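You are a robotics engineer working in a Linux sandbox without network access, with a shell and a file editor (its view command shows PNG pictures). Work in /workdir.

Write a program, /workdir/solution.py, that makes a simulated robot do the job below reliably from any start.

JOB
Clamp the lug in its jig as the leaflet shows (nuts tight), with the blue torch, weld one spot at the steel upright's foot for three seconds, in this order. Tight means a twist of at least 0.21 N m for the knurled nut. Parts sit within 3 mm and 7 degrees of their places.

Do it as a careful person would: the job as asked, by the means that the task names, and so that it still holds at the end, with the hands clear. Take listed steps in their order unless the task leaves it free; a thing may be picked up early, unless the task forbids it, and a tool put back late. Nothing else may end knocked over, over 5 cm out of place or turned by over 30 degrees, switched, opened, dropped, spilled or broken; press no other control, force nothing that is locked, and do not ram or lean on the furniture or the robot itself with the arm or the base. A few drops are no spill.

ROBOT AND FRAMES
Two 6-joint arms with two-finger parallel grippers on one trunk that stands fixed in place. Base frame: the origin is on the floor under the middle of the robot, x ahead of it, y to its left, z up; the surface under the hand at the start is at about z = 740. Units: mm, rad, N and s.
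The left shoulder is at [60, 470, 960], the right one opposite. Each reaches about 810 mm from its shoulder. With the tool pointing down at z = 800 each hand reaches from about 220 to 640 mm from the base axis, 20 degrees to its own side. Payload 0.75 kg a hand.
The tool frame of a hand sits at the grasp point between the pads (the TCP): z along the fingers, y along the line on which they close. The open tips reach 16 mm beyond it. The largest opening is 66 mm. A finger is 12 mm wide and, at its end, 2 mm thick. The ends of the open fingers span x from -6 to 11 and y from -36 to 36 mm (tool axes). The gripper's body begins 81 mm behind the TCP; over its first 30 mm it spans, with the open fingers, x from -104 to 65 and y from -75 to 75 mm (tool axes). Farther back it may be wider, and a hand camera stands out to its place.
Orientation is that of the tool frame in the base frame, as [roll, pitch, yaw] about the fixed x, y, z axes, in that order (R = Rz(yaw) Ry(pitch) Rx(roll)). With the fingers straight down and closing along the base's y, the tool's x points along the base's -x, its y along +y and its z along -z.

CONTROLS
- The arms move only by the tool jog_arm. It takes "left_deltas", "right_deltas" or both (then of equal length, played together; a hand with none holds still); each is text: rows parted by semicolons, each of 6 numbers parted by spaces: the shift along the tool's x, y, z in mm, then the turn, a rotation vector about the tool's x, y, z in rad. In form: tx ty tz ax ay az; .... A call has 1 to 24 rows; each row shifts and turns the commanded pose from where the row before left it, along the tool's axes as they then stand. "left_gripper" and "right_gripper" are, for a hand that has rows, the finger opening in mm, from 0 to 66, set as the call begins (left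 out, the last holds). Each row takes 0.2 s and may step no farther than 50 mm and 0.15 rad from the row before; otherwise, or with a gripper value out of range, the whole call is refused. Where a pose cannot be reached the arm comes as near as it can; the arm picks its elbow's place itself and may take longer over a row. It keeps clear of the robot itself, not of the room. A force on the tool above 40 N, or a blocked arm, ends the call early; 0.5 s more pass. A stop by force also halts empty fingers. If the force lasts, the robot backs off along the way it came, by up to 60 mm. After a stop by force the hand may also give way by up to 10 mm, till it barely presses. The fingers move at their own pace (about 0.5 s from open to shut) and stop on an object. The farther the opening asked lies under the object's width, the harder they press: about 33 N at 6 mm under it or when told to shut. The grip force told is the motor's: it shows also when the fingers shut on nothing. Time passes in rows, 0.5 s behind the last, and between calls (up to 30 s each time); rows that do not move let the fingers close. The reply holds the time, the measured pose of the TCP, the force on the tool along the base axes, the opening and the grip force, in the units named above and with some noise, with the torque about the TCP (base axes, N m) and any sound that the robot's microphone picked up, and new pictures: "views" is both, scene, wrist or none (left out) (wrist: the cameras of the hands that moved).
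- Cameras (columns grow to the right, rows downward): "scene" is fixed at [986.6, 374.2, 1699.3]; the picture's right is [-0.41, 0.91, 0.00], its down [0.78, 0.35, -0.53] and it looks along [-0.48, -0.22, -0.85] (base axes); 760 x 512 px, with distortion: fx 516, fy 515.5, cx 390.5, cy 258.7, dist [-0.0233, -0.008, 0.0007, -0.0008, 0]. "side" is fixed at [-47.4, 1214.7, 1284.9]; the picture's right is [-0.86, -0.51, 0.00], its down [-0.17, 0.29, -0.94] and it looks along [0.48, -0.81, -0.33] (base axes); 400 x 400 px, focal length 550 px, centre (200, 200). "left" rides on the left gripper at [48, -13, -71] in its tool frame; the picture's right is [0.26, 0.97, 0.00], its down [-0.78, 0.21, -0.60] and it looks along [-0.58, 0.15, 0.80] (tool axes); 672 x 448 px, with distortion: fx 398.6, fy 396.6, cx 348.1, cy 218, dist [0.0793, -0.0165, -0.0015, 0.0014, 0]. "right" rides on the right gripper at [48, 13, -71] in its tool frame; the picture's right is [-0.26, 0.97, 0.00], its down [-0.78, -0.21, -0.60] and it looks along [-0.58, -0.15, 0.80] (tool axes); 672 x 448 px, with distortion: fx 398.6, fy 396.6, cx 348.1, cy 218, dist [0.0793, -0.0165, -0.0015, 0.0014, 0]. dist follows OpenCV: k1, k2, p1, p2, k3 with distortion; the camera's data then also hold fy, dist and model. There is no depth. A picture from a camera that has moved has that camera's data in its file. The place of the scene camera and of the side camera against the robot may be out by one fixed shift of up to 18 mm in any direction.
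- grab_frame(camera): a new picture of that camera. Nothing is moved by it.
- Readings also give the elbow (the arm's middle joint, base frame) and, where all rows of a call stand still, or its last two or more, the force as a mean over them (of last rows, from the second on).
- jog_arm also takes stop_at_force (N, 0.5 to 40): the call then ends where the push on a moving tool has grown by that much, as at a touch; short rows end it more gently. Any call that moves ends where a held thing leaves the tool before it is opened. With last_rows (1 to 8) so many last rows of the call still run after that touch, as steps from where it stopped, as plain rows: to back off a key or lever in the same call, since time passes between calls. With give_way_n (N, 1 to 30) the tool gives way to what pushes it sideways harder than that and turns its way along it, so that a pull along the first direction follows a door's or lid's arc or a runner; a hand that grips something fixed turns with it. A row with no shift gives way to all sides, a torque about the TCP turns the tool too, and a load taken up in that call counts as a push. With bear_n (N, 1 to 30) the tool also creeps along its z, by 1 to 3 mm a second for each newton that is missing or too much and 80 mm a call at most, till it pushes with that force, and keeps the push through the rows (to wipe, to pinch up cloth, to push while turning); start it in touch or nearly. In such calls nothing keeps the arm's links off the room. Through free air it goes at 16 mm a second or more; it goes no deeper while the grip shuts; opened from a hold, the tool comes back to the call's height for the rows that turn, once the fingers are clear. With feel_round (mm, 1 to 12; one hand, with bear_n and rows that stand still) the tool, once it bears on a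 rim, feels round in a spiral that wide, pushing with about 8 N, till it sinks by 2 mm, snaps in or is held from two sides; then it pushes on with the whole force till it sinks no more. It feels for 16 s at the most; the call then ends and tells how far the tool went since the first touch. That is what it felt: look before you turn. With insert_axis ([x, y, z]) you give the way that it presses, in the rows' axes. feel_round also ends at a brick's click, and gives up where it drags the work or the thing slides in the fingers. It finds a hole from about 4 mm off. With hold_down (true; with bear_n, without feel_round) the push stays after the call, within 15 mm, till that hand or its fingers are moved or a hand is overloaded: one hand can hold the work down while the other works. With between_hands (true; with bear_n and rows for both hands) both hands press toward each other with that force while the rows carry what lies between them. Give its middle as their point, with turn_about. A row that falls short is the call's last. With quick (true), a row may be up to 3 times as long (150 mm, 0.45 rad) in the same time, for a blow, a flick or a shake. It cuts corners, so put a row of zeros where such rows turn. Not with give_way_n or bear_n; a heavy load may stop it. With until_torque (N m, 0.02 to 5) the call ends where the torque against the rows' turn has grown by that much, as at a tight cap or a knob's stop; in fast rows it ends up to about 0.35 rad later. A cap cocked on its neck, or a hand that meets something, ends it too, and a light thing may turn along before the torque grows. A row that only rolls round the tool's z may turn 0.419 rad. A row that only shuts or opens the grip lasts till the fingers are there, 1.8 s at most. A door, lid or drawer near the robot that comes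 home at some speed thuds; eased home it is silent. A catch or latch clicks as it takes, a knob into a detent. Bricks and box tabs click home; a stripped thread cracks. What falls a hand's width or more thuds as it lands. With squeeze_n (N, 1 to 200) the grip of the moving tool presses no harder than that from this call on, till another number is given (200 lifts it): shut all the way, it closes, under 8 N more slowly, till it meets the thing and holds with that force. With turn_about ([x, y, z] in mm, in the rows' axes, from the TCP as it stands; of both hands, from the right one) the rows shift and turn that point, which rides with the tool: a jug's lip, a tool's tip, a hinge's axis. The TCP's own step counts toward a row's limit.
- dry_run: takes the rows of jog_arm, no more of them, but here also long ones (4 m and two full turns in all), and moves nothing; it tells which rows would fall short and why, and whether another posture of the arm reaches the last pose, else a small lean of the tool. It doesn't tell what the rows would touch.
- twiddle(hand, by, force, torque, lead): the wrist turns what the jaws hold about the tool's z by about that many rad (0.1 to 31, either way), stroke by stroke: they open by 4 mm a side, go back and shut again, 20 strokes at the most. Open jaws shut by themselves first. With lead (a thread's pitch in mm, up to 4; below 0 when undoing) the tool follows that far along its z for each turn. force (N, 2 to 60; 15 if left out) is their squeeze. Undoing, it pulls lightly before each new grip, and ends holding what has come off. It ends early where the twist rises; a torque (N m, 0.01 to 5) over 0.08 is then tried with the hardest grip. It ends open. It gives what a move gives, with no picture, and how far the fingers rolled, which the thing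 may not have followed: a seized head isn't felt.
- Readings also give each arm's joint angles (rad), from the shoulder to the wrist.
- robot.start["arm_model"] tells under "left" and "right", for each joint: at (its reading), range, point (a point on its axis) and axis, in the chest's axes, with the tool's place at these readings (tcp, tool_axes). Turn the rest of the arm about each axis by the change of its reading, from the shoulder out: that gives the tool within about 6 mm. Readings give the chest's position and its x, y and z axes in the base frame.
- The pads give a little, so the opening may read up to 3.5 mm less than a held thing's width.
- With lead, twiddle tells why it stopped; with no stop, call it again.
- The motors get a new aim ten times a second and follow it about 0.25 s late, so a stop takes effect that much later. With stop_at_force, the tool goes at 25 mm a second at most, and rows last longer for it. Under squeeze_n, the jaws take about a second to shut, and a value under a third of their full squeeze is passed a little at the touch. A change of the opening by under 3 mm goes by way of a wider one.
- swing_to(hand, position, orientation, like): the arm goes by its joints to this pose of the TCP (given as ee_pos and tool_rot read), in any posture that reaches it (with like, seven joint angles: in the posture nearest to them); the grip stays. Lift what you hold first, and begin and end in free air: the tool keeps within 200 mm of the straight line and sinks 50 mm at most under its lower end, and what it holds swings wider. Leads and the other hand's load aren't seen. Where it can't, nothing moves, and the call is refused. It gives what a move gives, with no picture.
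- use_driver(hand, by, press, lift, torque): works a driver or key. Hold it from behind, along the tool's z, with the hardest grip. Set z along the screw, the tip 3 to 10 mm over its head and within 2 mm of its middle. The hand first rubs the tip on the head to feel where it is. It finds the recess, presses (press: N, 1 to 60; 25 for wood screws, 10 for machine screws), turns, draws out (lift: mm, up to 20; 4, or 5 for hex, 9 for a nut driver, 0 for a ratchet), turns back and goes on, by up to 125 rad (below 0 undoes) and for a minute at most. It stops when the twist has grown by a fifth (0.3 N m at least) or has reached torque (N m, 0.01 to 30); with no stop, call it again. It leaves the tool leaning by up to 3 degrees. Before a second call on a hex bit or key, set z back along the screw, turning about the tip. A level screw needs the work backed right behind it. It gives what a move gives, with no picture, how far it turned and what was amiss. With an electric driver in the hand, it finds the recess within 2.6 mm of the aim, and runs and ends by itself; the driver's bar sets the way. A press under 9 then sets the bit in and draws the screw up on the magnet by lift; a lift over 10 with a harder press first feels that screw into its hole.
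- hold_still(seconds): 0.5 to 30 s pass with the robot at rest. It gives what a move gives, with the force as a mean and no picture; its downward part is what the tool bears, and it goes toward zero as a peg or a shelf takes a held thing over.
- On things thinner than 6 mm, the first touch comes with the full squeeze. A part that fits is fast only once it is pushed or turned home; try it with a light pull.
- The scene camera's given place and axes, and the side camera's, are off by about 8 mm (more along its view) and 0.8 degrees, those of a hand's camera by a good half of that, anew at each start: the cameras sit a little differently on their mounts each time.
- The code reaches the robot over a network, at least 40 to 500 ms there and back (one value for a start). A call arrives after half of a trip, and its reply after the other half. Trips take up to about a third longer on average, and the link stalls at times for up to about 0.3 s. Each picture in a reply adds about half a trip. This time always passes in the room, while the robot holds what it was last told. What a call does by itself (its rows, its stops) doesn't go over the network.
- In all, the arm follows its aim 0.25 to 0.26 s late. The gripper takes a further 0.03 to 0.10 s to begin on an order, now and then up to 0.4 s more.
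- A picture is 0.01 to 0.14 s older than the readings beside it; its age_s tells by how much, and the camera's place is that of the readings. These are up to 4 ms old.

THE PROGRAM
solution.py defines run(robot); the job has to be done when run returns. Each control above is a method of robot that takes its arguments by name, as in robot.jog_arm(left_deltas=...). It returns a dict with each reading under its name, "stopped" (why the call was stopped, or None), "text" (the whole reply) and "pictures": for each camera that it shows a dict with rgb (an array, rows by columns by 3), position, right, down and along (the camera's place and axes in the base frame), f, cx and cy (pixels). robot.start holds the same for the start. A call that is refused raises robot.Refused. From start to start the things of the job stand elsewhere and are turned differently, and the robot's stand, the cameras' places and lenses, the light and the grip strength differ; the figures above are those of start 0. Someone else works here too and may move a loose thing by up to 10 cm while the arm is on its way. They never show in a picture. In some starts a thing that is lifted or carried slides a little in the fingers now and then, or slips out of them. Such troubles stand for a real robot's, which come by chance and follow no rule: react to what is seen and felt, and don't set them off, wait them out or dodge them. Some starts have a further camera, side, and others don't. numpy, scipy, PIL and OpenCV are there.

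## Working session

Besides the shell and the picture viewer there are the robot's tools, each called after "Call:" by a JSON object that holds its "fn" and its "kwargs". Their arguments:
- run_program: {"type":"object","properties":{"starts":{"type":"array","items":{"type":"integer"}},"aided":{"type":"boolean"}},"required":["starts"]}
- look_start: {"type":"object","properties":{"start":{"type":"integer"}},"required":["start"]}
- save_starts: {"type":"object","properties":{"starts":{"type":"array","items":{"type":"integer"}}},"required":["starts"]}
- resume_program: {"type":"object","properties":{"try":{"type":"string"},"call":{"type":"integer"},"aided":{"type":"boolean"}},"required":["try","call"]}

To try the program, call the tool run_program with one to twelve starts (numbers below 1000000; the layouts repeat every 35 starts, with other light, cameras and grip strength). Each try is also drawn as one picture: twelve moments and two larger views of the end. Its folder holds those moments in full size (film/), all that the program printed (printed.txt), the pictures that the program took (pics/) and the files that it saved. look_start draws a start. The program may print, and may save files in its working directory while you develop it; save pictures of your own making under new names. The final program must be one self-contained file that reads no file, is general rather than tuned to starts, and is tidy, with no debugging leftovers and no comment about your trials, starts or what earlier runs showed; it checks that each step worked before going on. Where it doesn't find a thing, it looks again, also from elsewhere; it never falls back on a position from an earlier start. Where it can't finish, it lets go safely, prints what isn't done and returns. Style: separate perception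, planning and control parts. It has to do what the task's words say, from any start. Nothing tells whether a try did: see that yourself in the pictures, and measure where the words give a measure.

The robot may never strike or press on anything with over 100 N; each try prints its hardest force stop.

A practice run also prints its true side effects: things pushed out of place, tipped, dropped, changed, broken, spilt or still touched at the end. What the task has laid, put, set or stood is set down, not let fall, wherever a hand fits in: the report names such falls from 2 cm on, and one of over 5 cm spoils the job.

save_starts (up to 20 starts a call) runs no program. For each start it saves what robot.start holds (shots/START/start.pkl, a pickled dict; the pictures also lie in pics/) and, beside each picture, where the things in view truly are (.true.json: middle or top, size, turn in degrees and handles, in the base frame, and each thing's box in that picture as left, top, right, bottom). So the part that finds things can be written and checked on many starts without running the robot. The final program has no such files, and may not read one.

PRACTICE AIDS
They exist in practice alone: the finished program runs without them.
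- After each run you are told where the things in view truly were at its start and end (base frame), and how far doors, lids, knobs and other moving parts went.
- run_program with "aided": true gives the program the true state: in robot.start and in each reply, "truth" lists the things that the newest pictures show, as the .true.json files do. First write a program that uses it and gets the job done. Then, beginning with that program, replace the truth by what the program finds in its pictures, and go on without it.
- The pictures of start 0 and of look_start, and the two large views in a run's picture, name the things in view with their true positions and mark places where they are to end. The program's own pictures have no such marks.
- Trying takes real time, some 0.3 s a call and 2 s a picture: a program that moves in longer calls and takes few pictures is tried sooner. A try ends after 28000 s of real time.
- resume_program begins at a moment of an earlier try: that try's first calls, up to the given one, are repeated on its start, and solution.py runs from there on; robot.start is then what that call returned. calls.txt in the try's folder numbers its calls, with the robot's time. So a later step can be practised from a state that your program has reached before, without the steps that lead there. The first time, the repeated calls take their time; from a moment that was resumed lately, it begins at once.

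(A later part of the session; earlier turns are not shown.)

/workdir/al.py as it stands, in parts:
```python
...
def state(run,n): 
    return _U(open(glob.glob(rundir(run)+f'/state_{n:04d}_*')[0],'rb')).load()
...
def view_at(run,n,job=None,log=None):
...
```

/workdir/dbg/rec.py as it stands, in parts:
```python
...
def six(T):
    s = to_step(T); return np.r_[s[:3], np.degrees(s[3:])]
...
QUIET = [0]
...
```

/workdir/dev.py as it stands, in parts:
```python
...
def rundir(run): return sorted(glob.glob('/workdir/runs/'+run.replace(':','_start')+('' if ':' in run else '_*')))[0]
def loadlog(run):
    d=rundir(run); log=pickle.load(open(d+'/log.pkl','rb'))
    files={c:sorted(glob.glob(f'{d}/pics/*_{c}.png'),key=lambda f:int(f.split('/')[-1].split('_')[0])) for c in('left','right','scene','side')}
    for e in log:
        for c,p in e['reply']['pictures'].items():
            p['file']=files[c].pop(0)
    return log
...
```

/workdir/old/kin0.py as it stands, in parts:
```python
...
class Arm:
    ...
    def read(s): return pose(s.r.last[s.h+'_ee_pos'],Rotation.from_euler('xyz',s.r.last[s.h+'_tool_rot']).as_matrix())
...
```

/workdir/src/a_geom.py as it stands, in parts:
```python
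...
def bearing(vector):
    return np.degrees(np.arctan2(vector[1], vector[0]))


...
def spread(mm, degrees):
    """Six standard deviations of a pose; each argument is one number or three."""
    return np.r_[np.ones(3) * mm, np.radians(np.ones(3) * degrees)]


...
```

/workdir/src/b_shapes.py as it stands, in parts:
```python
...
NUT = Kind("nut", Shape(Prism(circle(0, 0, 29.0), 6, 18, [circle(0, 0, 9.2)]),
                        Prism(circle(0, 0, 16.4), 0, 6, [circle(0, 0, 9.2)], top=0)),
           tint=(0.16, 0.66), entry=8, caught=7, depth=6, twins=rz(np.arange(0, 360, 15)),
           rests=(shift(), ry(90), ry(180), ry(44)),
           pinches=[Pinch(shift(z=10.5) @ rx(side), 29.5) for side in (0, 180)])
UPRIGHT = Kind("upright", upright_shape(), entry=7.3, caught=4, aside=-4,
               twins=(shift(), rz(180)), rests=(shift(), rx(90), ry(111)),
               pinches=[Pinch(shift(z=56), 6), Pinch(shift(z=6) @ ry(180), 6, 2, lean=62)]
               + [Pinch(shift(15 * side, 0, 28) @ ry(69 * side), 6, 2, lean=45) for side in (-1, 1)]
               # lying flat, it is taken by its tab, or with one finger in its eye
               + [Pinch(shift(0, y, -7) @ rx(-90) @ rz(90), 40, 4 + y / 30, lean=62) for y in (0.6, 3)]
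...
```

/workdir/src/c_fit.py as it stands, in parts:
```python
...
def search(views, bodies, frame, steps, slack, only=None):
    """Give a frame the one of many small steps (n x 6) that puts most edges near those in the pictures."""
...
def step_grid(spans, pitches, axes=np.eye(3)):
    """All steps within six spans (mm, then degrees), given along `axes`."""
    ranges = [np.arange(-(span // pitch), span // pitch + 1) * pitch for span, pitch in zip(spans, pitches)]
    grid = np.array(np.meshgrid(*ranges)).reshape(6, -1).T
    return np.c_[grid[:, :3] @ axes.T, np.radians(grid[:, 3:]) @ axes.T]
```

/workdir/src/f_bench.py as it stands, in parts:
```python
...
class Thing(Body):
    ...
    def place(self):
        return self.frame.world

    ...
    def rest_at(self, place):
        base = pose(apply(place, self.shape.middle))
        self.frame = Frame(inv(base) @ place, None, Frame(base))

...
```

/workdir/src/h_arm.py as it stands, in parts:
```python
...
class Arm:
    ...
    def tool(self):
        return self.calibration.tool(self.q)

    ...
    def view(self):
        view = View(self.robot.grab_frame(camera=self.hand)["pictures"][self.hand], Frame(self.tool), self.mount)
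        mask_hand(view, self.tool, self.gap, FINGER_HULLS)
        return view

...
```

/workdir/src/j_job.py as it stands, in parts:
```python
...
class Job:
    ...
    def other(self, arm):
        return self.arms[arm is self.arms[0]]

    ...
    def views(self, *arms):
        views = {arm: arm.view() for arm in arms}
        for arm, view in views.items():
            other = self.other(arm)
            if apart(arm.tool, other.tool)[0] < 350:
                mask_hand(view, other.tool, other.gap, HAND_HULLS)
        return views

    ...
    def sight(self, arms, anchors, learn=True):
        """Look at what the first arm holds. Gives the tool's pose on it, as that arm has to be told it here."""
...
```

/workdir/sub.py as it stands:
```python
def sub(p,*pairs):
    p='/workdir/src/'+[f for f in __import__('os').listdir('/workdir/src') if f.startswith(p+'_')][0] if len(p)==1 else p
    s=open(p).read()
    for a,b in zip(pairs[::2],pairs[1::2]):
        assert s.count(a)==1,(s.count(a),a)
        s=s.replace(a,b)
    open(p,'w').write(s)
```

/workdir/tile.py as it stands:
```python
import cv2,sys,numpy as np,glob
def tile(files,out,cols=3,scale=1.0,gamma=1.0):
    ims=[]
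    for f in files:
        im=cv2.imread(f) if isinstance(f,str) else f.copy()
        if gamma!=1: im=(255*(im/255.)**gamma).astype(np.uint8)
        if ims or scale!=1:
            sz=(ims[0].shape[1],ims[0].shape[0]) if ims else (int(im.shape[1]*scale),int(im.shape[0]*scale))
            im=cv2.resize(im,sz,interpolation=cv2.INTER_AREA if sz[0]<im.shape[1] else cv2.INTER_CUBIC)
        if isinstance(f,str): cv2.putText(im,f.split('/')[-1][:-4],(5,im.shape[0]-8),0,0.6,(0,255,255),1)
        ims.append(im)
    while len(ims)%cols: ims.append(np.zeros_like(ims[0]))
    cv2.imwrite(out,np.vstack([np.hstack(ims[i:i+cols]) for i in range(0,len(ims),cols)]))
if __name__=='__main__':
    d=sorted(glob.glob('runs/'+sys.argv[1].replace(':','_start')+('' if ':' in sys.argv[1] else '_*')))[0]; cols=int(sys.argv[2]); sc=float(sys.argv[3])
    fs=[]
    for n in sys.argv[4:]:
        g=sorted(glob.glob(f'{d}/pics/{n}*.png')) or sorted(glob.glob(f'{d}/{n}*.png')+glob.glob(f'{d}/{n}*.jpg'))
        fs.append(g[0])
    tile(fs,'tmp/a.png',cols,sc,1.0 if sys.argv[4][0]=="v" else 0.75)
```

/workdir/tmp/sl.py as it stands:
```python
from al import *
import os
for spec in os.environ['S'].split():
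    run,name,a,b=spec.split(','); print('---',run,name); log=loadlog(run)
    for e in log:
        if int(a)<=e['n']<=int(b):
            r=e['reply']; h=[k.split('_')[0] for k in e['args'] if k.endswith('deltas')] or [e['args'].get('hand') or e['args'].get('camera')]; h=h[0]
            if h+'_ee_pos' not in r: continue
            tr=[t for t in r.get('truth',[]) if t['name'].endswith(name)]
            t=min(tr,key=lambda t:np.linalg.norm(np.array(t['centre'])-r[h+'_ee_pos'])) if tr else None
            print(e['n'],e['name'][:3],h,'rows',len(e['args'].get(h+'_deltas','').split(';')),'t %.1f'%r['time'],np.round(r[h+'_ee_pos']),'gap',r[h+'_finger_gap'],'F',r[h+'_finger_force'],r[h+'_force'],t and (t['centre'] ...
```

View /workdir/tmp/a.png

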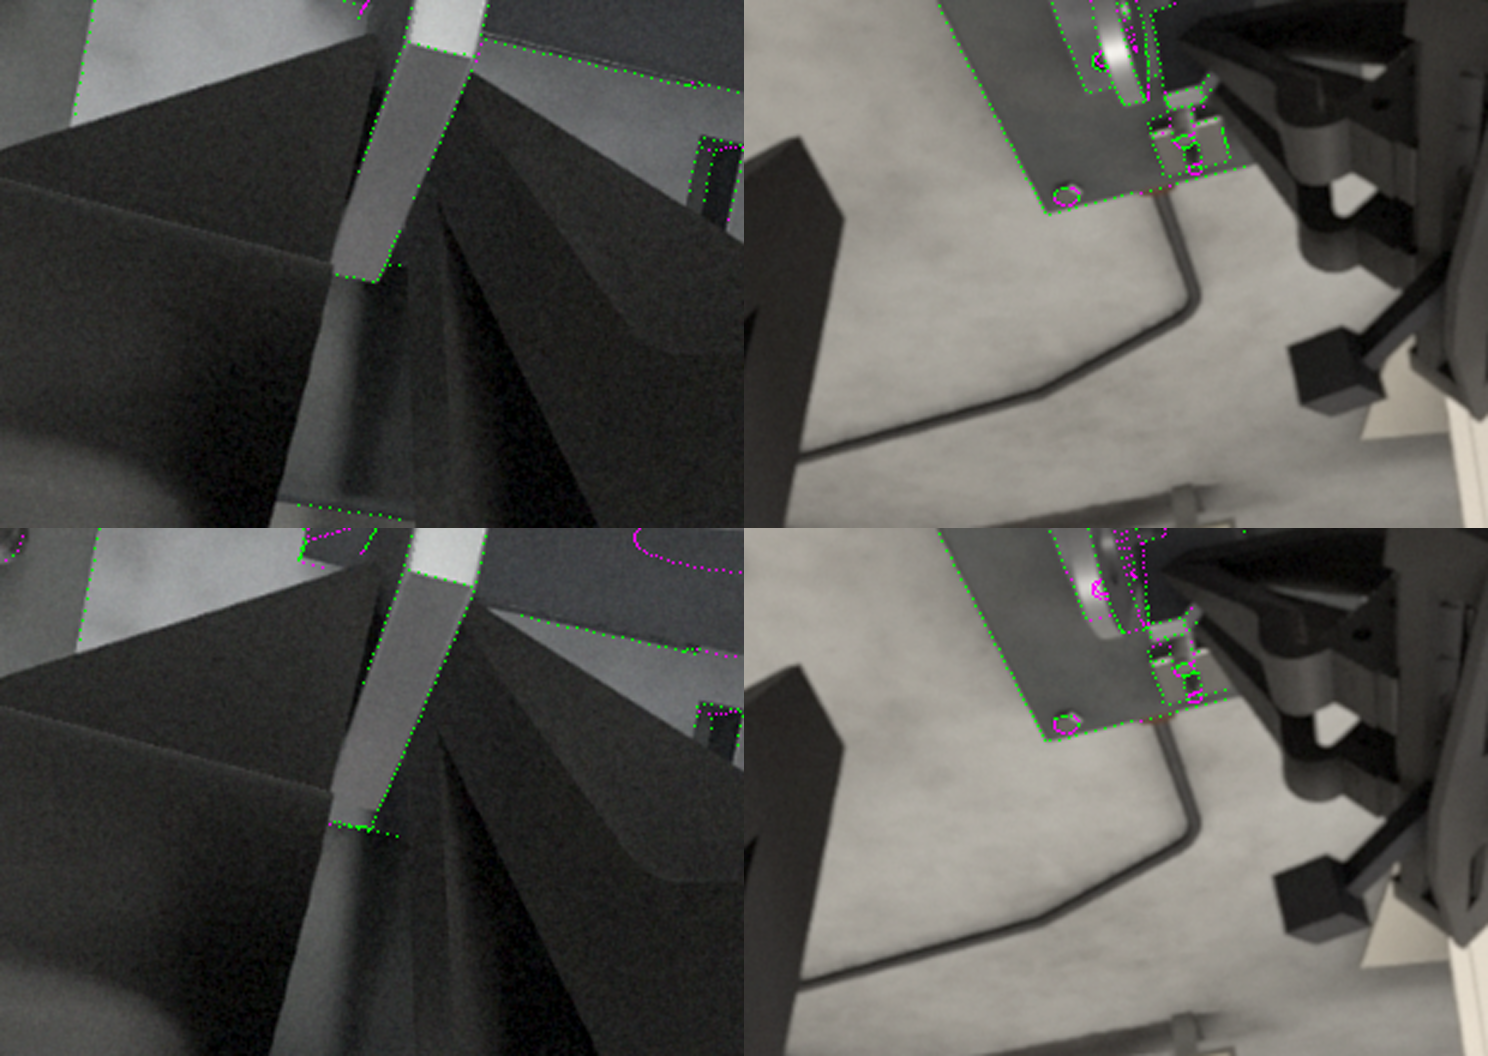

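```bash
cd /workdir; W=150 ./pr 039:1088 138 230 | grep -E "upright|SINK" | sed 's/SINK \[.*\] pressed/pr/' | awk '{printf "%s%s", ($2=="pr"?" | ":"\n"), $0}' | head -34; echo; W=150 ./pr 039:1088 160 163;  sed -n 150,330p src/c_fit.py | grep -n "def search" -A28
```

```text
146 upright [0.34 -6.7 56.74 1.42 -1.39 -0.58] slip [-0.01 -0.17 -1.18 -0.28 1.27 1.58] TRUE [-2. -7. 85.] -1.0 2
149 upright [2.73 -6.91 46.54 1.44 -0.06 -0.67] slip [0.23 0.04 -0.34 0.39 -0.59 0.25] TRUE [-2. -8. 77.] -1.0 1
152 upright [-8.13 -8.47 41.35 0.83 0.46 -0.47] slip [-0.39 0.18 0.77 -0.41 1.28 -0.41] TRUE [-7. -8. 69.] -1.0 2 | 152 pr 0.0 0 q1 1.274
155 upright [-1.33 -5.68 43.07 1.57 1.07 0.4] slip [0.19 0. -0.06 -0.1 -0.67 0.19] TRUE [-1. -6. 71.] 0.0 2 | 155 pr 0.0 0 q1 1.278
158 upright [3.25 -8.73 36.55 1.18 0.63 2.1] slip [-0.05 -0.2 0.22 -0.64 -0.14 -0.24] TRUE [1. -7. 66.] 0.0 1 | 158 pr 0.0 0 q1 1.295
161 upright [-1.12 -8.46 35.72 0.2 1.82 3.35] slip [-1.03 0.41 1.78 -1.74 -2.23 -0.66] TRUE [-2. -5. 64.] 0.0 2 | 161 pr 0.0 1 q1 1.292
164 upright [-2.72 -7.72 36.45 -0.2 1.99 4.9] slip [-0. -0.03 0.56 -0.95 -0.81 -0.2] TRUE [-2. -5. 64.] -1.0 2 | 164 pr 0.7 2 q1 1.290
167 upright [-0.56 -1.18 38.22 2.19 1.87 1.75] slip [-0.48 -0. -0.34 1.53 3.13 0.39] TRUE [1. -2. 65.] 0.0 2 | 167 pr 0.0 3 q1 1.290
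170 upright [0.8 -4.04 36.81 1.73 2.05 0.47] slip [1.22 0.03 -2.18 1.42 -0.17 -0.43] TRUE [2. -4. 65.] 0.0 2 | 170 pr 0.0 4 q1 1.295
173 upright [0.61 -5.07 36.8 1.71 2.66 0.26] slip [0.47 0.11 -0.78 0.33 0.47 -0.44] TRUE [1. -5. 66.] -1.0 2 | 173 pr 0.0 5 q1 1.295
176 upright [-0.39 -6.61 35.17 1.74 1.53 0.04] slip [-0.01 -0.49 -0.01 0.34 -0.01 1.05] TRUE [0. -7. 63.] -1.0 2 | 176 pr 1.9 5 q1 1.301
179 upright [-0.48 -6.56 35.97 2.5 0.9 0.56] slip [-1.37 0.06 1.52 -0.88 0.41 0.14] TRUE [1. -7. 63.] 0.0 2 | 179 pr 6.2 5 q1 1.303
182 upright [0.58 -8.97 54.09 2.85 1.51 -0.05] slip [1.2 0.16 -1.03 0.58 0.66 0.05] TRUE [-1. -10. 83.] 0.0 3
185 upright [-0.07 -11.18 48.69 -0.6 0.26 4.47] slip [0.45 -0.18 0.97 -2.14 -2.94 -0.07] TRUE [-1. -9. 77.] 0.0 1
188 upright [-0.13 -7.76 42.94 1.07 1.51 1.46] slip [-0.67 0.2 0.79 -1.01 -0.15 -0.82] TRUE [0. -6. 71.] -3.0 3 | 188 pr 0.0 0 q1 1.309
191 upright [0.67 -6.84 39.13 1.87 0.89 0.95] slip [-0.25 0.07 0.2 0.04 0.53 -0.16] TRUE [1. -5. 67.] -4.0 3 | 191 pr 0.0 0 q1 1.320
194 upright [-2.43 -5.9 36.52 0.61 2.11 2.88] slip [-0.34 0.05 0.69 -0.9 -1.62 -0.12] TRUE [-2. -3. 64.] -3.0 3 | 194 pr 0.0 1 q1 1.317
197 upright [1.43 -7.61 39.6 0.14 1.18 2.82] slip [0.06 0.01 0.11 -0.29 -0.38 -0.06] TRUE [2. -4. 68.] -4.0 3 | 197 pr 0.0 2 q1 1.321
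200 upright [0.85 -5.33 39.3 1.71 1.29 2.02] slip [-0.47 0.07 0.25 0.25 1.64 -0.25] TRUE [1. -3. 67.] -4.0 3 | 200 pr 0.0 2 q1 1.322
203 upright [-0.94 -4.52 36.95 1.51 2.38 2.39] slip [-0.03 0.04 -0.16 0.33 0.32 0.02] TRUE [0. -2. 64.] -3.0 3 | 203 pr 0.0 3 q1 1.321
206 upright [0.86 -9.97 37.59 1.74 1.5 2.07] slip [-0.04 0.01 0.14 -0.22 -0.19 -0.07] TRUE [0. -5. 66.] -4.0 3 | 206 pr 0.0 4 q1 1.324
209 upright [-3.53 -6.36 36.4 2.03 2.89 -0.38] slip [-0.05 0.07 -0.43 0.75 0.76 -0.05] TRUE [-2. -3. 64.] -4.0 3 | 209 pr 0.0 5 q1 1.324
212 upright [1.24 -0.86 36.35 3.38 1.54 -3.02] slip [0.91 -0.16 -1.77 2.18 2.09 0.69] TRUE [2. -2. 64.] -4.0 3 | 212 pr 3.5 5 q1 1.331
215 upright [3.47 -8.23 34.96 -0.4 1.19 1.13] slip [0.79 -0.05 0.14 -1.68 -3.63 -0.21] TRUE [4. -5. 64.] -4.0 2 | 215 pr 5.6 5 q1 1.343
218 upright [1.86 -9.16 57.26 0.38 1.39 1.62] slip [-0.34 0.07 0.49 -0.37 0.34 -0.22] TRUE [-1. -7. 86.] -4.0 3
221 upright [-1.71 -9.76 51.42 3.67 0.37 -0.81] slip [-0.64 -0.04 0.37 0.57 2.83 0.01] TRUE [-3. -8. 80.] -5.0 3
224 upright [-1.3 -7.28 40.95 1.14 1.23 -0.06] slip [-0.11 0.07 -0.11 0.29 0.52 -0.17] TRUE [-2. -4. 69.] -4.0 1 | 224 pr 0.0 0 q1 1.318
227 upright [0.21 -3.76 40.7 1.09 0.82 -2.58] slip [0.46 -0.15 -1.08 1.48 0.73 0.69] TRUE [0. -4. 69.] -4.0 0 | 227 pr 0.0 0 q1 1.328
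230 upright [1.37 -10.48 36.26 0.34 0.16 -1.33] slip [0.02 -0.03 0.33 -0.44 -0.22 -0.02] TRUE [0. -7. 65.] -4.0 0 | 230 pr 0.0 0 q1 1.342
161 watch left moved [-0.79 0.35 -2.79 0.63 0.79 -0.23] [0.76 32, 0.75 346, 0.73 228] F [7.1 -6.2 -5.9]
161 watch right moved [-0.4 -1.31 -2.24 -0.17 0.17 0.01] [0.82 190, 0.66 547, 0.33 169] F [0. 1.6 2.3]
161 upright [-1.12 -8.46 35.72 0.2 1.82 3.35] slip [-1.03 0.41 1.78 -1.74 -2.23 -0.66] TRUE [-2. -5. 64.] 0.0 2
161 SINK [-1.12 -2.46 7.72 0.2 1.82 3.35] pressed 0.0 1 q1 1.292
102:def search(views, bodies, frame, steps, slack, only=None):
103-    """Give a frame the one of many small steps (n x 6) that puts most edges near those in the pictures."""
104-    scores, total = np.zeros(len(steps)), 1e-6
105-    for view, body in itertools.product(views, only or bodies):
106-        trace = Trace(view, body, bodies, spacing=7.0)
107-        flow = trace.flows().get(frame)
108-        if flow is None or body.weight == 0 or not len(flow):
109-            continue
110-        maps = np.where(view.sight > np.median(trace.depths), view.edge_maps(slack), np.float32(0.1))
111-        layer = np.round(np.arctan2(*trace.normals.T[::-1]) / np.pi * view.ANGLES).astype(int) % view.ANGLES
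112-        for k in range(0, len(steps), 1000):
113-            moved = np.round(trace.pixels[:, :, None] + flow @ steps[k:k + 1000].T).astype(int)
114-            u, v = moved[:, 0].clip(0, maps.shape[2] - 1), moved[:, 1].clip(0, maps.shape[1] - 1)
115-            scores[k:k + 1000] += trace.weights @ maps[layer[:, None], v, u]
116-        total += trace.weights.sum()
117-    off = (steps - to_step(inv(frame.local) @ frame.expected)) / frame.sigma
118-    scores = scores / total - 0.002 * (off ** 2).sum(1)
119-    frame.local = frame.local @ from_step(steps[scores.argmax()])
120-    return scores.max()
121-
122-
123-SIGHTS = np.array([apply(rz(137.508 * k), (np.sqrt(1 - z * z), 0, z)) for k, z in enumerate(np.linspace(-1, 1, 160))])
124-
125-
126-@functools.cache
127-def outline(shape, sight):
128-    """What a shape shows toward one of the SIGHTS: the starts and ends of 48 bits of edge, and the edges' length."""
129-    facing = Rotation.align_vectors([-SIGHTS[sight]], [[0, 0, 1]])[0].as_matrix()
130-    camera = pose(shape.middle + SIGHTS[sight] * 6 * shape.radius, facing)
```

```bash
cd /workdir; python3 tile.py 039:1088 2 1.1 v0161a v0161b v0176a v0176b; W=150 ./pr 039:1088 146 180 | grep watch; sed -n 150,250p src/c_fit.py
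```

```text
146 watch left moved [-0.1 1.24 -3.51 0.52 0.24 -0.23] [0.98 20, 0.76 258, 0.77 228] F [-5.1 4.6 1.]
146 watch right moved [0.96 0.55 0.81 0.08 0.1 0.17] [0.84 177, 0.82 571, 0.81 175] F [0. 1.6 2.3]
149 watch left moved [2.87 1.73 -4.95 1.91 0.69 -0.33] [0.65 43, 0.74 336, 0.78 228] F [-5.7 5.1 1.4]
149 watch right moved [0.02 -0.43 -0.6 -0.06 0.1 0.06] [0.85 183, 0.81 547, 0.75 156] F [0. 1.6 2.3]
152 watch left moved [-2.99 1.9 -3.25 -0.44 -0.04 0.01] [0.84 17, 0.74 315, 0.76 228] F [-1.8 1.2 1.3]
152 watch right moved [-0.32 -0.38 -0.67 -0.16 0.08 0.] [0.86 184, 0.79 544, 0.66 172] F [0. 1.6 2.3]
155 watch left moved [-2.37 1.56 -2.52 0.93 0.81 -0.13] [0.92 21, 0.81 322, 0.76 228] F [-5.6 3.4 2.]
155 watch right moved [-0.42 -0.72 -1.26 -0.16 0.13 -0.01] [0.84 187, 0.80 553, 0.72 163] F [0. 1.6 2.3]
158 watch left moved [-0.06 -0.69 -4.23 0.43 0.35 0.79] [0.87 29, 0.68 361, 0.74 231] F [-6.9 4.5 2.5]
158 watch right moved [-0.58 -0.91 -1.66 -0.25 0.18 -0.] [0.85 187, 0.66 544, 0.28 166] F [0. 1.6 2.3]
161 watch left moved [-0.79 0.35 -2.79 0.63 0.79 -0.23] [0.76 32, 0.75 346, 0.73 228] F [7.1 -6.2 -5.9]
161 watch right moved [-0.4 -1.31 -2.24 -0.17 0.17 0.01] [0.82 190, 0.66 547, 0.33 169] F [0. 1.6 2.3]
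164 watch left moved [-1.75 1.26 -2.46 0.65 0.91 0.22] [0.80 32, 0.74 353, 0.74 228] F [7.9 -6.3 -6.2]
164 watch right moved [-0.46 -1.43 -2.57 -0.21 0.18 0.01] [0.81 192, 0.68 556, 0.43 171] F [0. 1.6 2.3]
167 watch left moved [-3.04 3.29 -1.77 0.77 1.17 -0.53] [0.77 35, 0.70 348, 0.67 224] F [-6.1 3.5 1.2]
167 watch right moved [-0.37 -1.56 -2.89 -0.23 0.2 0.03] [0.81 195, 0.71 570, 0.48 162] F [0. 1.6 2.3]
170 watch left moved [-1.78 1.21 -2.69 1.08 0.76 -0.65] [0.86 30, 0.74 343, 0.71 232] F [-4.7 3.6 1.9]
170 watch right moved [-0.44 -1.69 -3.1 -0.24 0.24 0.02] [0.83 188, 0.80 551, 0.73 157] F [0. 1.6 2.3]
173 watch left moved [-0.75 0.44 -2.72 0.78 0.85 -0.41] [0.81 24, 0.66 337, 0.62 240] F [-5.8 4.4 2.3]
173 watch right moved [-0.37 -1.81 -3.4 -0.24 0.25 0.02] [0.82 187, 0.78 546, 0.67 154] F [0. 1.6 2.3]
176 watch left moved [-1.62 0.51 -2.63 0.91 0.77 -0.15] [0.91 29, 0.77 329, 0.72 219] F [-5.7 4.1 2.7]
176 watch right moved [-0.62 -1.81 -3.38 -0.33 0.3 0.03] [0.83 188, 0.81 531, 0.74 147] F [0. 1.6 2.3]
179 watch left moved [-2.94 1.84 -2.41 1.12 0.64 -0.31] [0.87 30, 0.73 339, 0.66 225] F [-6.4 4.3 4.]
179 watch right moved [-0.55 -1.94 -3.62 -0.31 0.31 0.02] [0.83 188, 0.79 555, 0.67 161] F [0. 1.6 2.3]
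        one, two = (sight * edges[:, 6:9]).sum(1) > 0, (sight * edges[:, 9:12]).sum(1) > 0
        index = np.flatnonzero(np.where(edges[:, 12] > 0, one != two, one | two))
        start, way = edges[index, 0:3], edges[index, 3:6] - edges[index, 0:3]
        distance = np.linalg.norm(start + 0.5 * way - eye, axis=1)
        counts = np.ceil(np.linalg.norm(way, axis=1) * view.focal[0] / distance / spacing).clip(1, 200).astype(int)
        which = np.repeat(np.arange(len(index)), counts)
        share = (np.arange(len(which)) - (np.cumsum(counts) - counts)[which] + 0.5) / counts[which]
        local = start[which] + way[which] * share[:, None]
        points = apply(world, local)
        pixels = view.project(points)
        tangents = (view.project(apply(world, local + 0.1 * (way / counts[:, None])[which])) - pixels) * 10
        lengths = np.linalg.norm(tangents, axis=1)
        depths = view.depths(points)
        keep = view.shows(pixels, depths) & (lengths > 0.2)
        for other in bodies:
            keep[keep] = ~other.hides(view.camera[:3, 3], points[keep])
        self.edge, self.share = index[which][keep], share[keep]  #DBG
        self.local, self.ways = local[keep], way[which][keep]
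        self.pixels, self.tangents = pixels[keep], unit(tangents[keep])
        self.normals, self.depths = self.tangents[:, ::-1] * [1, -1], depths[keep]
        self.weights = (np.minimum(lengths / spacing, 1.5) * edges[index, 13][which])[keep] * body.weight

    def flows(self):
        """For each free frame that matters here, how the points' pixels move with it."""
        points = apply(self.body.frame.world, self.local)
        carried, carrying = self.body.frame.free_chain(), self.view.frame.free_chain()
        return {frame: sign * self.view.flow(points, frame)
                for sign, chain, other in ((1, carried, carrying), (-1, carrying, carried))
                for frame in chain if frame not in other}

    def find_edges(self, reach):
        """Look across the expected edge for those in the picture, up to `reach` pixels to each side."""
        across = np.arange(-reach - 2, reach + 3.0)
        self.offsets = self.strengths = np.zeros((0, len(across) - 4))
        if not len(self.pixels):
            return
        lines = self.pixels[:, None] + across[:, None] * self.normals[:, None]
        profile = sum(cv2.remap(self.view.tones, (lines + k * self.tangents[:, None]).astype(np.float32), None,
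                                cv2.INTER_CUBIC, borderMode=cv2.BORDER_REPLICATE) for k in (-1.6, 0, 1.6)) / 3
        slope = np.sqrt(((profile[:, 2:] - profile[:, :-2]) ** 2).mean(2)) / 2
        left, middle, right = slope[:, :-2], slope[:, 1:-1], slope[:, 2:]
        peak = (middle >= left) & (middle > right)
        peak &= self.view.shows(lines[:, 2:-2], self.depths[:, None])
        fine = 0.5 * (right - left) / np.maximum(2 * middle - left - right, 1e-6)
        self.offsets = across[2:-2] + fine.clip(-0.5, 0.5)
        self.strengths = peak * middle ** 3 / (middle ** 3 + 12.0) * (middle / (middle.max(1)[:, None] + 1e-6)) ** 0.3

    def match(self, scale):
        """Each point's distance to its likeliest edge (pixels), and how well that fits: from 0 to 1."""
        now = self.view.project(apply(self.body.frame.world, self.local))
        misses = self.offsets - ((now - self.pixels) * self.normals).sum(1)[:, None]
        fits = self.strengths / (1 + (misses / (2 * scale)) ** 2) ** 2
        best = (np.arange(len(fits)), fits.argmax(1))
        return misses[best], fits[best]


class Fit:
    """Moves the free frames of views and bodies until the bodies' edges lie on those in the pictures."""

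    def __init__(self, views, bodies, reaches=(8, 4, 3)):
        frames = list(dict.fromkeys(f for thing in [*views, *bodies] for f in thing.frame.free_chain()))
        self.views, self.bodies = views, bodies
        for reach in reaches:
            self.traces = [Trace(v, b, bodies) for v in views for b in bodies if b.weight > 0]
            for trace in self.traces:
                trace.find_edges(reach)
            if frames:
                slopes = [self._slopes(trace, frames) for trace in self.traces]
                for scale in np.geomspace(0.35 * reach, max(0.15 * reach, 0.6), 5):
                    self._step(frames, slopes, scale)

    @staticmethod
    def _slopes(trace, frames):
        flows = trace.flows()
        return np.hstack([np.einsum("ni,nij->nj", trace.normals, flows[f]) if f in flows
                          else np.zeros((len(trace.local), 6)) for f in frames])

    def _step(self, frames, slopes, scale):
        firmness = np.concatenate([f.sigma ** -2.0 for f in frames])
        A = np.diag(firmness)
        b = firmness * np.concatenate([to_step(inv(f.local) @ f.expected) for f in frames])
        for trace, J in zip(self.traces, slopes):
            misses, fits = trace.match(scale)
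            weights = trace.weights * fits / (2.5 * scale) ** 2
            A += J.T @ (J * weights[:, None])
            b += J.T @ (weights * misses)
        covariance = np.linalg.inv(A)
        for k, (frame, step) in enumerate(zip(frames, (covariance @ b).reshape(-1, 6))):
            frame.local = frame.local @ from_step(step)
            frame.covariance = covariance[6 * k:6 * k + 6, 6 * k:6 * k + 6]

    def support(self, body=None, view=None):
        """The share of the expected edges that the pictures show, and how many points tell so."""
        found = total = 0.0
        for trace in self.traces:
            if body in (None, trace.body) and view in (None, trace.view):
                found += trace.weights @ trace.match(1.0)[1]
                total += trace.weights.sum()
        return found / max(total, 1e-6), total
```

View /workdir/tmp/a.png

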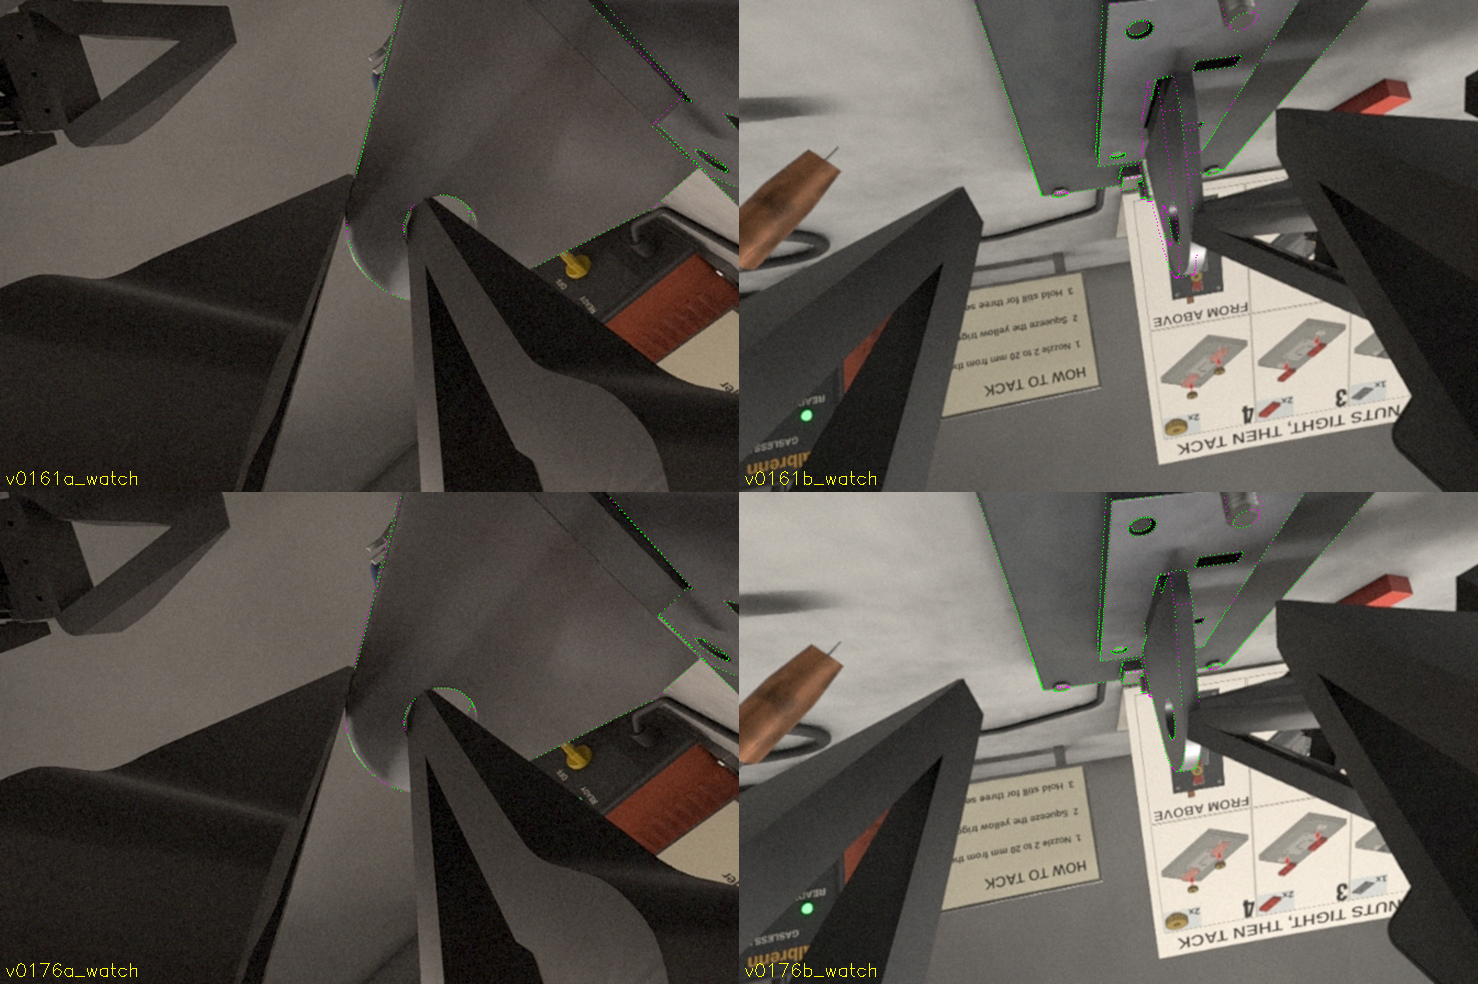

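```bash
cd /workdir; cat > tmp/rp.py <<'EOF'
from al import *
import al,os
QUIET[0]=1
CASES=eval(os.environ.get('C',"[('039:1088',138,260),('039:1095',174,300),('039:1113',165,290),('039:1100',258,380),('039:1095',381,500)]"))
for run,a,b in CASES:
    job=state(run,a); log=loadlog(run)
    for t in job.bench.things: t.kind=vars(al)[t.kind.name.upper()]; t.shape=t.kind.shape
    arm=[x for x in job.arms if x.held][0]; helper=job.other(arm); th=arm.held; errs=[]; t0=time.time()
    pics={e['n']:e for e in log if e['reply']['pictures'] and a<e['n']<=b}
    sinks={int(l.split()[0]) for l in open(rundir(run)+'/printed.txt') if 'SINK' in l}
    for n in pics:
        if n+1 in pics and arm.hand in pics[n]['reply']['pictures']:
            arm.gap=[x['reply'][arm.hand+'_finger_gap'] for x in log if x['n']<=n and arm.hand+'_finger_gap' in x['reply']][-1]
            if arm.gap>arm.held_gap+5: break
            vs={arm:view_at(run,n,job,log),helper:view_at(run,n+1,job,log)}; arm.view=lambda:vs[arm]; helper.view=lambda:vs[helper]
            th.rest_at(arm.tool@arm.hold)
            try: job.sight([arm,helper],job.bench.fixed,n+1 not in sinks)
            except Trouble: print('trouble',n)
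            tr=[t for k in (n,n+1) for t in pics[k]['reply'].get('truth',[]) if t['name'].endswith(th.kind.name)]
            if not tr: continue
            tr=min(tr,key=lambda t:np.linalg.norm(t['centre']-job.jig_at-th.middle))
            errs.append(np.r_[th.middle-(tr['centre']-job.jig_at),(bearing(th.place[:3,0])-tr['yaw']+90)%180-90])
            if os.environ.get('V'): print(n+1,errs[-1],[six(t.place)[3].round(1) for t in job.bench.fixed if t.kind is UPRIGHT])
    e=np.array(errs); print(run,th.kind.name,len(e),'mean',e.mean(0),'rms',np.sqrt((e**2).mean(0)),'max',abs(e).max(0),'%.1fs each'%((time.time()-t0)/len(e)),flush=True)
EOF
python3 - < tmp/rp.py
```

```text
Traceback (most recent call last):
  File "<stdin>", line 6, in <module>
  File "/workdir/al.py", line 16, in state
    return _U(open(glob.glob(rundir(run)+f'/state_{n:04d}_*')[0],'rb')).load()
                   ~~~~~~~~~~~~~~~~~~~~~~~~~~~~~~~~~~~~~~~~~~^^^
IndexError: list index out of range
```

```bash
cd /workdir; sed -i "s/    job=state(run,a); log=loadlog(run)/    a=min(k for k in [int(f.split('state_')[1][:4]) for f in glob.glob(rundir(run)+'\/state_*taken*')] if k>=a); job=state(run,a); log=loadlog(run)/" tmp/rp.py; python3 - < tmp/rp.py
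```

```text
039:1088 upright 39 mean [ 0.82 -0.97  0.11  1.49] rms [1.69 1.47 0.83 2.21] max [4.68 3.6  2.06 5.95] 1.0s each
039:1095 upright 40 mean [ 0.58 -0.76 -0.35  0.75] rms [1.7  2.25 1.19 0.86] max [4.9  5.87 3.58 1.56] 0.9s each
039:1113 upright 40 mean [-0.46  1.09  0.29  0.23] rms [1.76 1.88 0.9  0.54] max [3.89 4.17 2.46 1.41] 1.0s each
039:1100 gusset 39 mean [0.22 1.37 0.33 0.11] rms [0.4  1.65 0.63 0.57] max [0.74 2.54 1.1  1.5 ] 1.2s each
039:1095 gusset 38 mean [ 0.35  0.67 -0.3   0.  ] rms [0.56 1.03 0.47 0.36] max [1.16 2.27 1.15 0.75] 1.1s each
```

```bash
cd /workdir; cat > tmp/e.py <<'EOF'
from sub import sub
sub('f','''        for arm, view in views.items():
            mm, degrees''','''        for arm, view in reversed(views.items()):
            mm, degrees''','''            search([view], bodies, view.frame, step_grid([3, 3, 4, 1.5, 1.5, 2], [1.5, 1.5, 2, 0.75, 0.75, 1]), 4, anchors)
        slips = [(thing.frame.parent, spread([3, 0.4, 3], [1, 8, 1]), step_grid([6, 0, 6, 0, 14, 0], [1, 1, 1, 1, 2, 1]))
                 for thing in held]
        if unsure:
            slips.append((unsure.frame, spread([2, 2, 6], [2, 2, 0.1 if unsure.kind is NUT else 4]),
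                          step_grid([3, 3, 10, 0, 0, 0], [1] * 6)))
        for frame, sigma, steps in slips:
            frame.sigma = sigma
            search(views.values(), bodies, frame, steps, 4, held + [unsure] * (unsure is not None))
''','''            steps = step_grid([3, 3, 4, 1.5, 1.5, 2], [1.5, 1.5, 2, 0.75, 0.75, 1])
            search(views.values() if arm.held else [view], bodies, view.frame, steps, 4, anchors + held * bool(arm.held))
        slips = [(thing, thing.frame, spread([0.1, 0.2, 0.1], [3, 0.1, 0.1]), step_grid([0, 0, 0, 8, 0, 0], [1] * 6))
                 for thing in anchors if thing.kind is UPRIGHT]  # it rocks in its slot
        slips += [(thing, thing.frame.parent, spread([3, 0.4, 3], [1, 8, 1]),
                   step_grid([6, 0, 6, 0, 14, 0], [1, 1, 1, 1, 2, 1])) for thing in held]
        if unsure:
            slips.append((unsure, unsure.frame, spread([2, 2, 6], [2, 2, 0.1 if unsure.kind is NUT else 4]),
                          step_grid([3, 3, 10, 0, 0, 0], [1] * 6)))
        for thing, frame, sigma, steps in slips:
            frame.sigma = sigma
            search(views.values(), bodies, frame, steps, 4, [thing])
''','[slip[0] for slip in slips]','[slip[1] for slip in slips]')
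EOF
python3 - < tmp/e.py; python3 - < tmp/rp.py
```

```text
039:1088 upright 39 mean [ 0.58 -0.32  0.17  0.59] rms [1.19 0.47 0.48 0.72] max [3.1  1.04 0.96 1.22] 0.9s each
039:1095 upright 40 mean [-0.01  0.12  0.18  0.78] rms [1.07 0.36 0.56 0.86] max [3.68 0.8  1.74 1.56] 0.8s each
039:1113 upright 40 mean [0.28 0.24 0.09 0.14] rms [0.63 0.68 0.47 0.38] max [1.64 2.13 0.9  0.72] 0.9s each
039:1100 gusset 39 mean [-0.2   0.26 -0.1  -0.07] rms [0.37 0.37 0.4  0.32] max [0.94 1.19 0.94 0.67] 1.0s each
039:1095 gusset 38 mean [ 0.4   1.07 -0.01 -0.1 ] rms [0.51 1.4  0.4  0.32] max [1.   2.1  0.98 0.86] 1.1s each
```

```bash
cd /workdir; V=1 C="[('039:1095',381,430),('039:1088',138,200)]" python3 - < tmp/rp.py; python3 tile.py 039:1095 2 1.1 v0395a v0395b v0407a v0407b; S="039:1095,upright,388,412" python3 - < tmp/sl.py | cut -c1-200 | head -12
```

```text
389 [ 0.25 -0.2  -0.46 -0.04] [np.float64(0.3)]
392 [ 0.05 -0.05  0.11 -0.14] [np.float64(0.1)]
395 [ 0.65  0.21 -0.35 -0.06] [np.float64(0.2)]
398 [0.12 0.87 0.73 0.01] [np.float64(2.3)]
401 [0.77 0.47 0.01 0.86] [np.float64(7.3)]
404 [ 0.63  1.26 -0.33  0.04] [np.float64(0.1)]
407 [ 0.7   1.73 -0.28  0.01] [np.float64(6.7)]
410 [ 0.84  1.87 -0.49 -0.12] [np.float64(6.3)]
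413 [ 0.41  1.78 -0.55 -0.1 ] [np.float64(6.9)]
416 [ 0.95  1.88  0.2  -0.17] [np.float64(7.5)]
419 [ 0.48  1.98  0.19 -0.33] [np.float64(7.8)]
422 [1.   2.1  0.43 0.08] [np.float64(7.9)]
425 [0.78 2.07 0.62 0.34] [np.float64(6.5)]
428 [ 0.23 -0.21 -0.27 -0.22] [np.float64(0.3)]
039:1095 gusset 14 mean [ 0.56  1.13 -0.03  0.01] rms [0.63 1.43 0.41 0.28] max [1.   2.1  0.73 0.86] 1.1s each
146 [ 1.7  -0.39  0.1   0.4 ] []
149 [-0.04 -0.74  0.63  0.89] []
152 [-1.37 -1.04  0.96  0.73] []
155 [ 0.14 -0.45  0.42  0.44] []
158 [ 0.26 -0.21  0.35  0.35] []
161 [ 0.24 -0.58  0.    0.18] []
164 [-0.47 -0.31  0.45  1.01] []
167 [ 0.16 -0.35  0.03  0.21] []
170 [ 1.34 -0.45 -0.52  0.04] []
173 [ 0.26 -0.05 -0.1   1.12] []
176 [ 0.37 -0.46  0.54  0.87] []
179 [-0.25 -0.49 -0.01  0.14] []
182 [ 2.5  -0.36 -0.66  0.05] []
185 [0.18 0.01 0.73 0.54] []
188 [ 0.18 -0.25  0.7   0.19] []
191 [-0.15 -0.12  0.92  0.9 ] []
194 [ 1.37  0.28 -0.41 -0.27] []
197 [-0.4  -0.69  0.02  1.06] []
200 [ 0.4  -0.56  0.34  0.9 ] []
039:1088 upright 19 mean [ 0.34 -0.38  0.24  0.51] rms [0.91 0.48 0.51 0.65] max [2.5  1.04 0.96 1.12] 0.9s each
--- 039:1095 upright
390 jog left rows 6 t 621.4 [516.  -4. 808.] gap 4.8 F 33.3 [-0.3, -0.1, 0.8] ([495.0, -36.0, 796.0], -1.0, 0) 
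393 jog left rows 4 t 624.1 [519. -10. 803.] gap 4.8 F 33.3 [-8.7, 6.8, 1.0] ([495.0, -36.0, 796.0], -1.0, 0) 
396 jog left rows 8 t 627.5 [518. -13. 799.] gap 4.8 F 32.6 [-4.8, 3.7, 1.6] ([495.0, -37.0, 796.0], -1.0, 2) 
399 jog left rows 6 t 630.5 [520. -15. 799.] gap 4.8 F 33.3 [1.1, 0.3, 2.6] ([495.0, -40.0, 796.0], 0.0, 7) 
402 jog left rows 3 t 633.0 [517. -13. 794.] gap 4.8 F 33.2 [-3.3, 2.4, 1.3] ([495.0, -36.0, 796.0], 0.0, 0) 
405 jog left rows 3 t 635.7 [517. -14. 794.] gap 4.8 F 33.1 [-1.7, 2.1, 1.4] ([495.0, -40.0, 796.0], 0.0, 6) 
408 jog left rows 3 t 638.2 [516. -14. 794.] gap 4.8 F 33.4 [-3.9, 2.9, 2.7] ([495.0, -39.0, 796.0], 0.0, 6) 
411 jog left rows 3 t 640.6 [517. -14. 794.] gap 4.8 F 33.2 [-2.1, 3.6, 2.5] ([495.0, -40.0, 796.0], 0.0, 7) 
```

View /workdir/tmp/a.png

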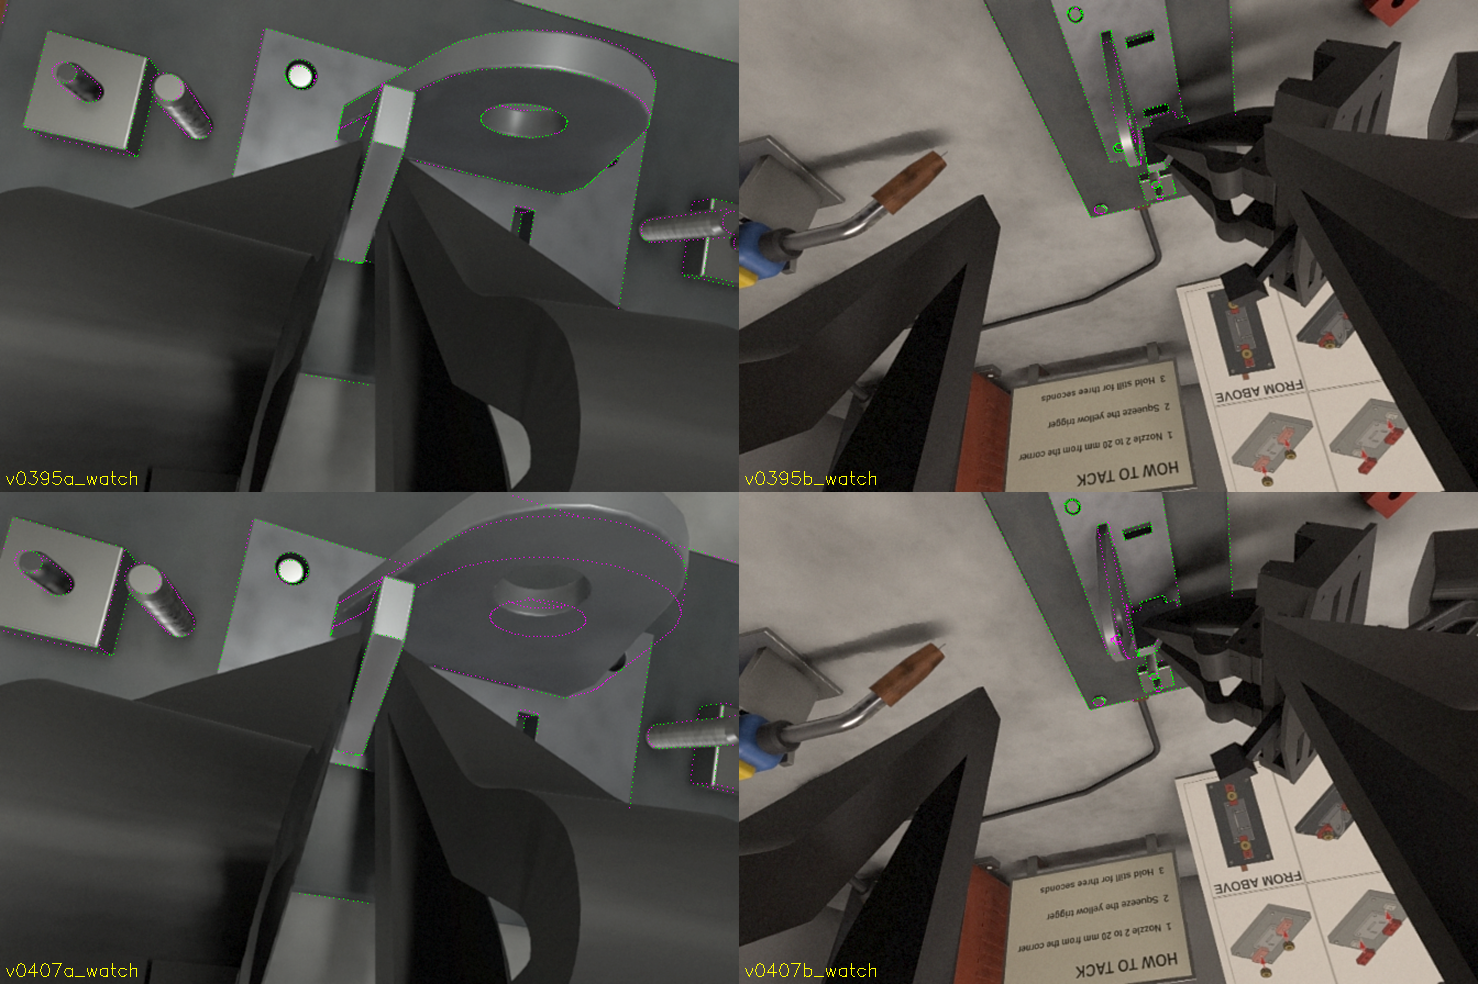

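```bash
cd /workdir; cat > tmp/cases.py <<'EOF'
import glob,re
out=[]
for d in sorted(glob.glob('runs/036_start*')):
    L=open(d+'/printed.txt').read().split('\n'); a=None
    for l in L:
        if ' MOVE ' in l: a=int(l.split()[0]) if 'final' in l else None; k=l.split()[2]; big=0
        m=re.search(r'slip \[(.*?)\]',l)
        if m and a: v=[abs(float(x)) for x in m.group(1).split()]; big=max(big,v[4])
        if a and (' SET ' in l or 'TROUBLE' in l): out.append(('036:'+d[-4:],a,int(l.split()[0]),k,big)); a=None
big=[o for o in out if o[4]>3.0 and o[2]-o[1]>25 and o[3]!='nut']; print(len(out),big)
open('tmp/cases.txt','w').write(repr([(o[0],o[1],min(o[2],o[1]+90)) for o in big[:12]]))
EOF
python3 - < tmp/cases.py; C="$(cat tmp/cases.txt)" python3 - < tmp/rp.py > tmp/r0.txt & sleep 8; cat > tmp/e.py <<'EOF'
from sub import sub
sub('f','''            search(views.values(), bodies, frame, steps, 4, [thing])
''','''            unmoved, moved = (search(views.values(), bodies, frame, each, 4, [thing]) for each in (0 * steps[:1], steps))
            if thing in held and not learn and moved < unmoved + 0.06:
                frame.local, frame.sigma = frame.expected, sigma / 8
''')
EOF
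python3 - < tmp/e.py;  python3 - < tmp/rp.py; wait; cat tmp/r0.txt
```

```text
99 [('036:1138', 132, 189, 'clamp', 3.99), ('036:1158', 119, 178, 'clamp', 3.06), ('036:1158', 831, 1046, 'gusset', 5.9), ('036:1158', 1067, 1189, 'gusset', 4.78), ('036:1162', 945, 1086, 'gusset', 3.54), ('036:1166', 209, 265, 'clamp', 4.27), ('036:1166', 929, 1040, 'gusset', 4.39), ('036:1181', 104, 160, 'plate', 3.38), ('036:1181', 880, 930, 'upright', 4.65)]
039:1088 upright 39 mean [ 0.58 -0.31  0.17  0.51] rms [1.2  0.46 0.47 0.63] max [3.11 1.04 0.96 1.08] 1.1s each
039:1095 upright 40 mean [0.05 0.14 0.13 0.83] rms [1.32 0.37 0.7  0.93] max [4.84 0.78 2.01 1.48] 1.1s each
039:1113 upright 40 mean [0.22 0.17 0.15 0.17] rms [0.6  0.65 0.44 0.37] max [1.64 2.13 0.88 0.69] 1.1s each
039:1100 gusset 39 mean [-0.16  0.29 -0.02 -0.22] rms [0.33 0.37 0.34 0.42] max [0.76 0.87 0.88 0.93] 1.3s each
039:1095 gusset 38 mean [ 0.18 -0.02 -0.16  0.05] rms [0.34 0.25 0.38 0.22] max [0.66 0.57 0.75 0.58] 1.2s each
036:1138 clamp 10 mean [-0.15  0.31  0.13  0.04] rms [0.35 0.48 0.34 0.2 ] max [0.61 0.61 0.54 0.4 ] 0.9s each
036:1158 clamp 11 mean [ 0.29 -0.3  -0.11 -0.04] rms [0.44 0.34 0.33 0.19] max [0.72 0.56 0.45 0.33] 1.2s each
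036:1158 gusset 24 mean [0.13 0.22 0.02 0.19] rms [0.32 0.34 0.28 0.36] max [0.59 0.72 0.73 0.89] 1.6s each
036:1158 gusset 24 mean [-0.2   0.18  0.23  0.28] rms [0.35 0.29 0.36 0.35] max [0.71 0.53 0.65 0.76] 1.6s each
036:1162 gusset 25 mean [-0.33  0.08 -0.21 -0.04] rms [0.45 0.49 0.41 0.35] max [0.85 1.23 0.72 0.73] 1.7s each
036:1166 clamp 10 mean [-0.03 -0.27 -0.03 -0.21] rms [0.29 0.39 0.3  0.26] max [0.44 0.78 0.52 0.4 ] 1.1s each
036:1166 gusset 22 mean [-0.21  0.04  0.48 -1.52] rms [0.34 0.29 0.6  1.67] max [0.93 0.62 1.08 2.67] 1.5s each
036:1181 plate 10 mean [ 0.07 -0.33  0.07 -0.26] rms [0.25 0.38 0.3  0.29] max [0.61 0.69 0.44 0.49] 1.0s each
036:1181 upright 10 mean [-0.2   0.02  0.08  0.02] rms [0.4  0.27 0.25 0.19] max [0.65 0.43 0.54 0.32] 1.4s each
```

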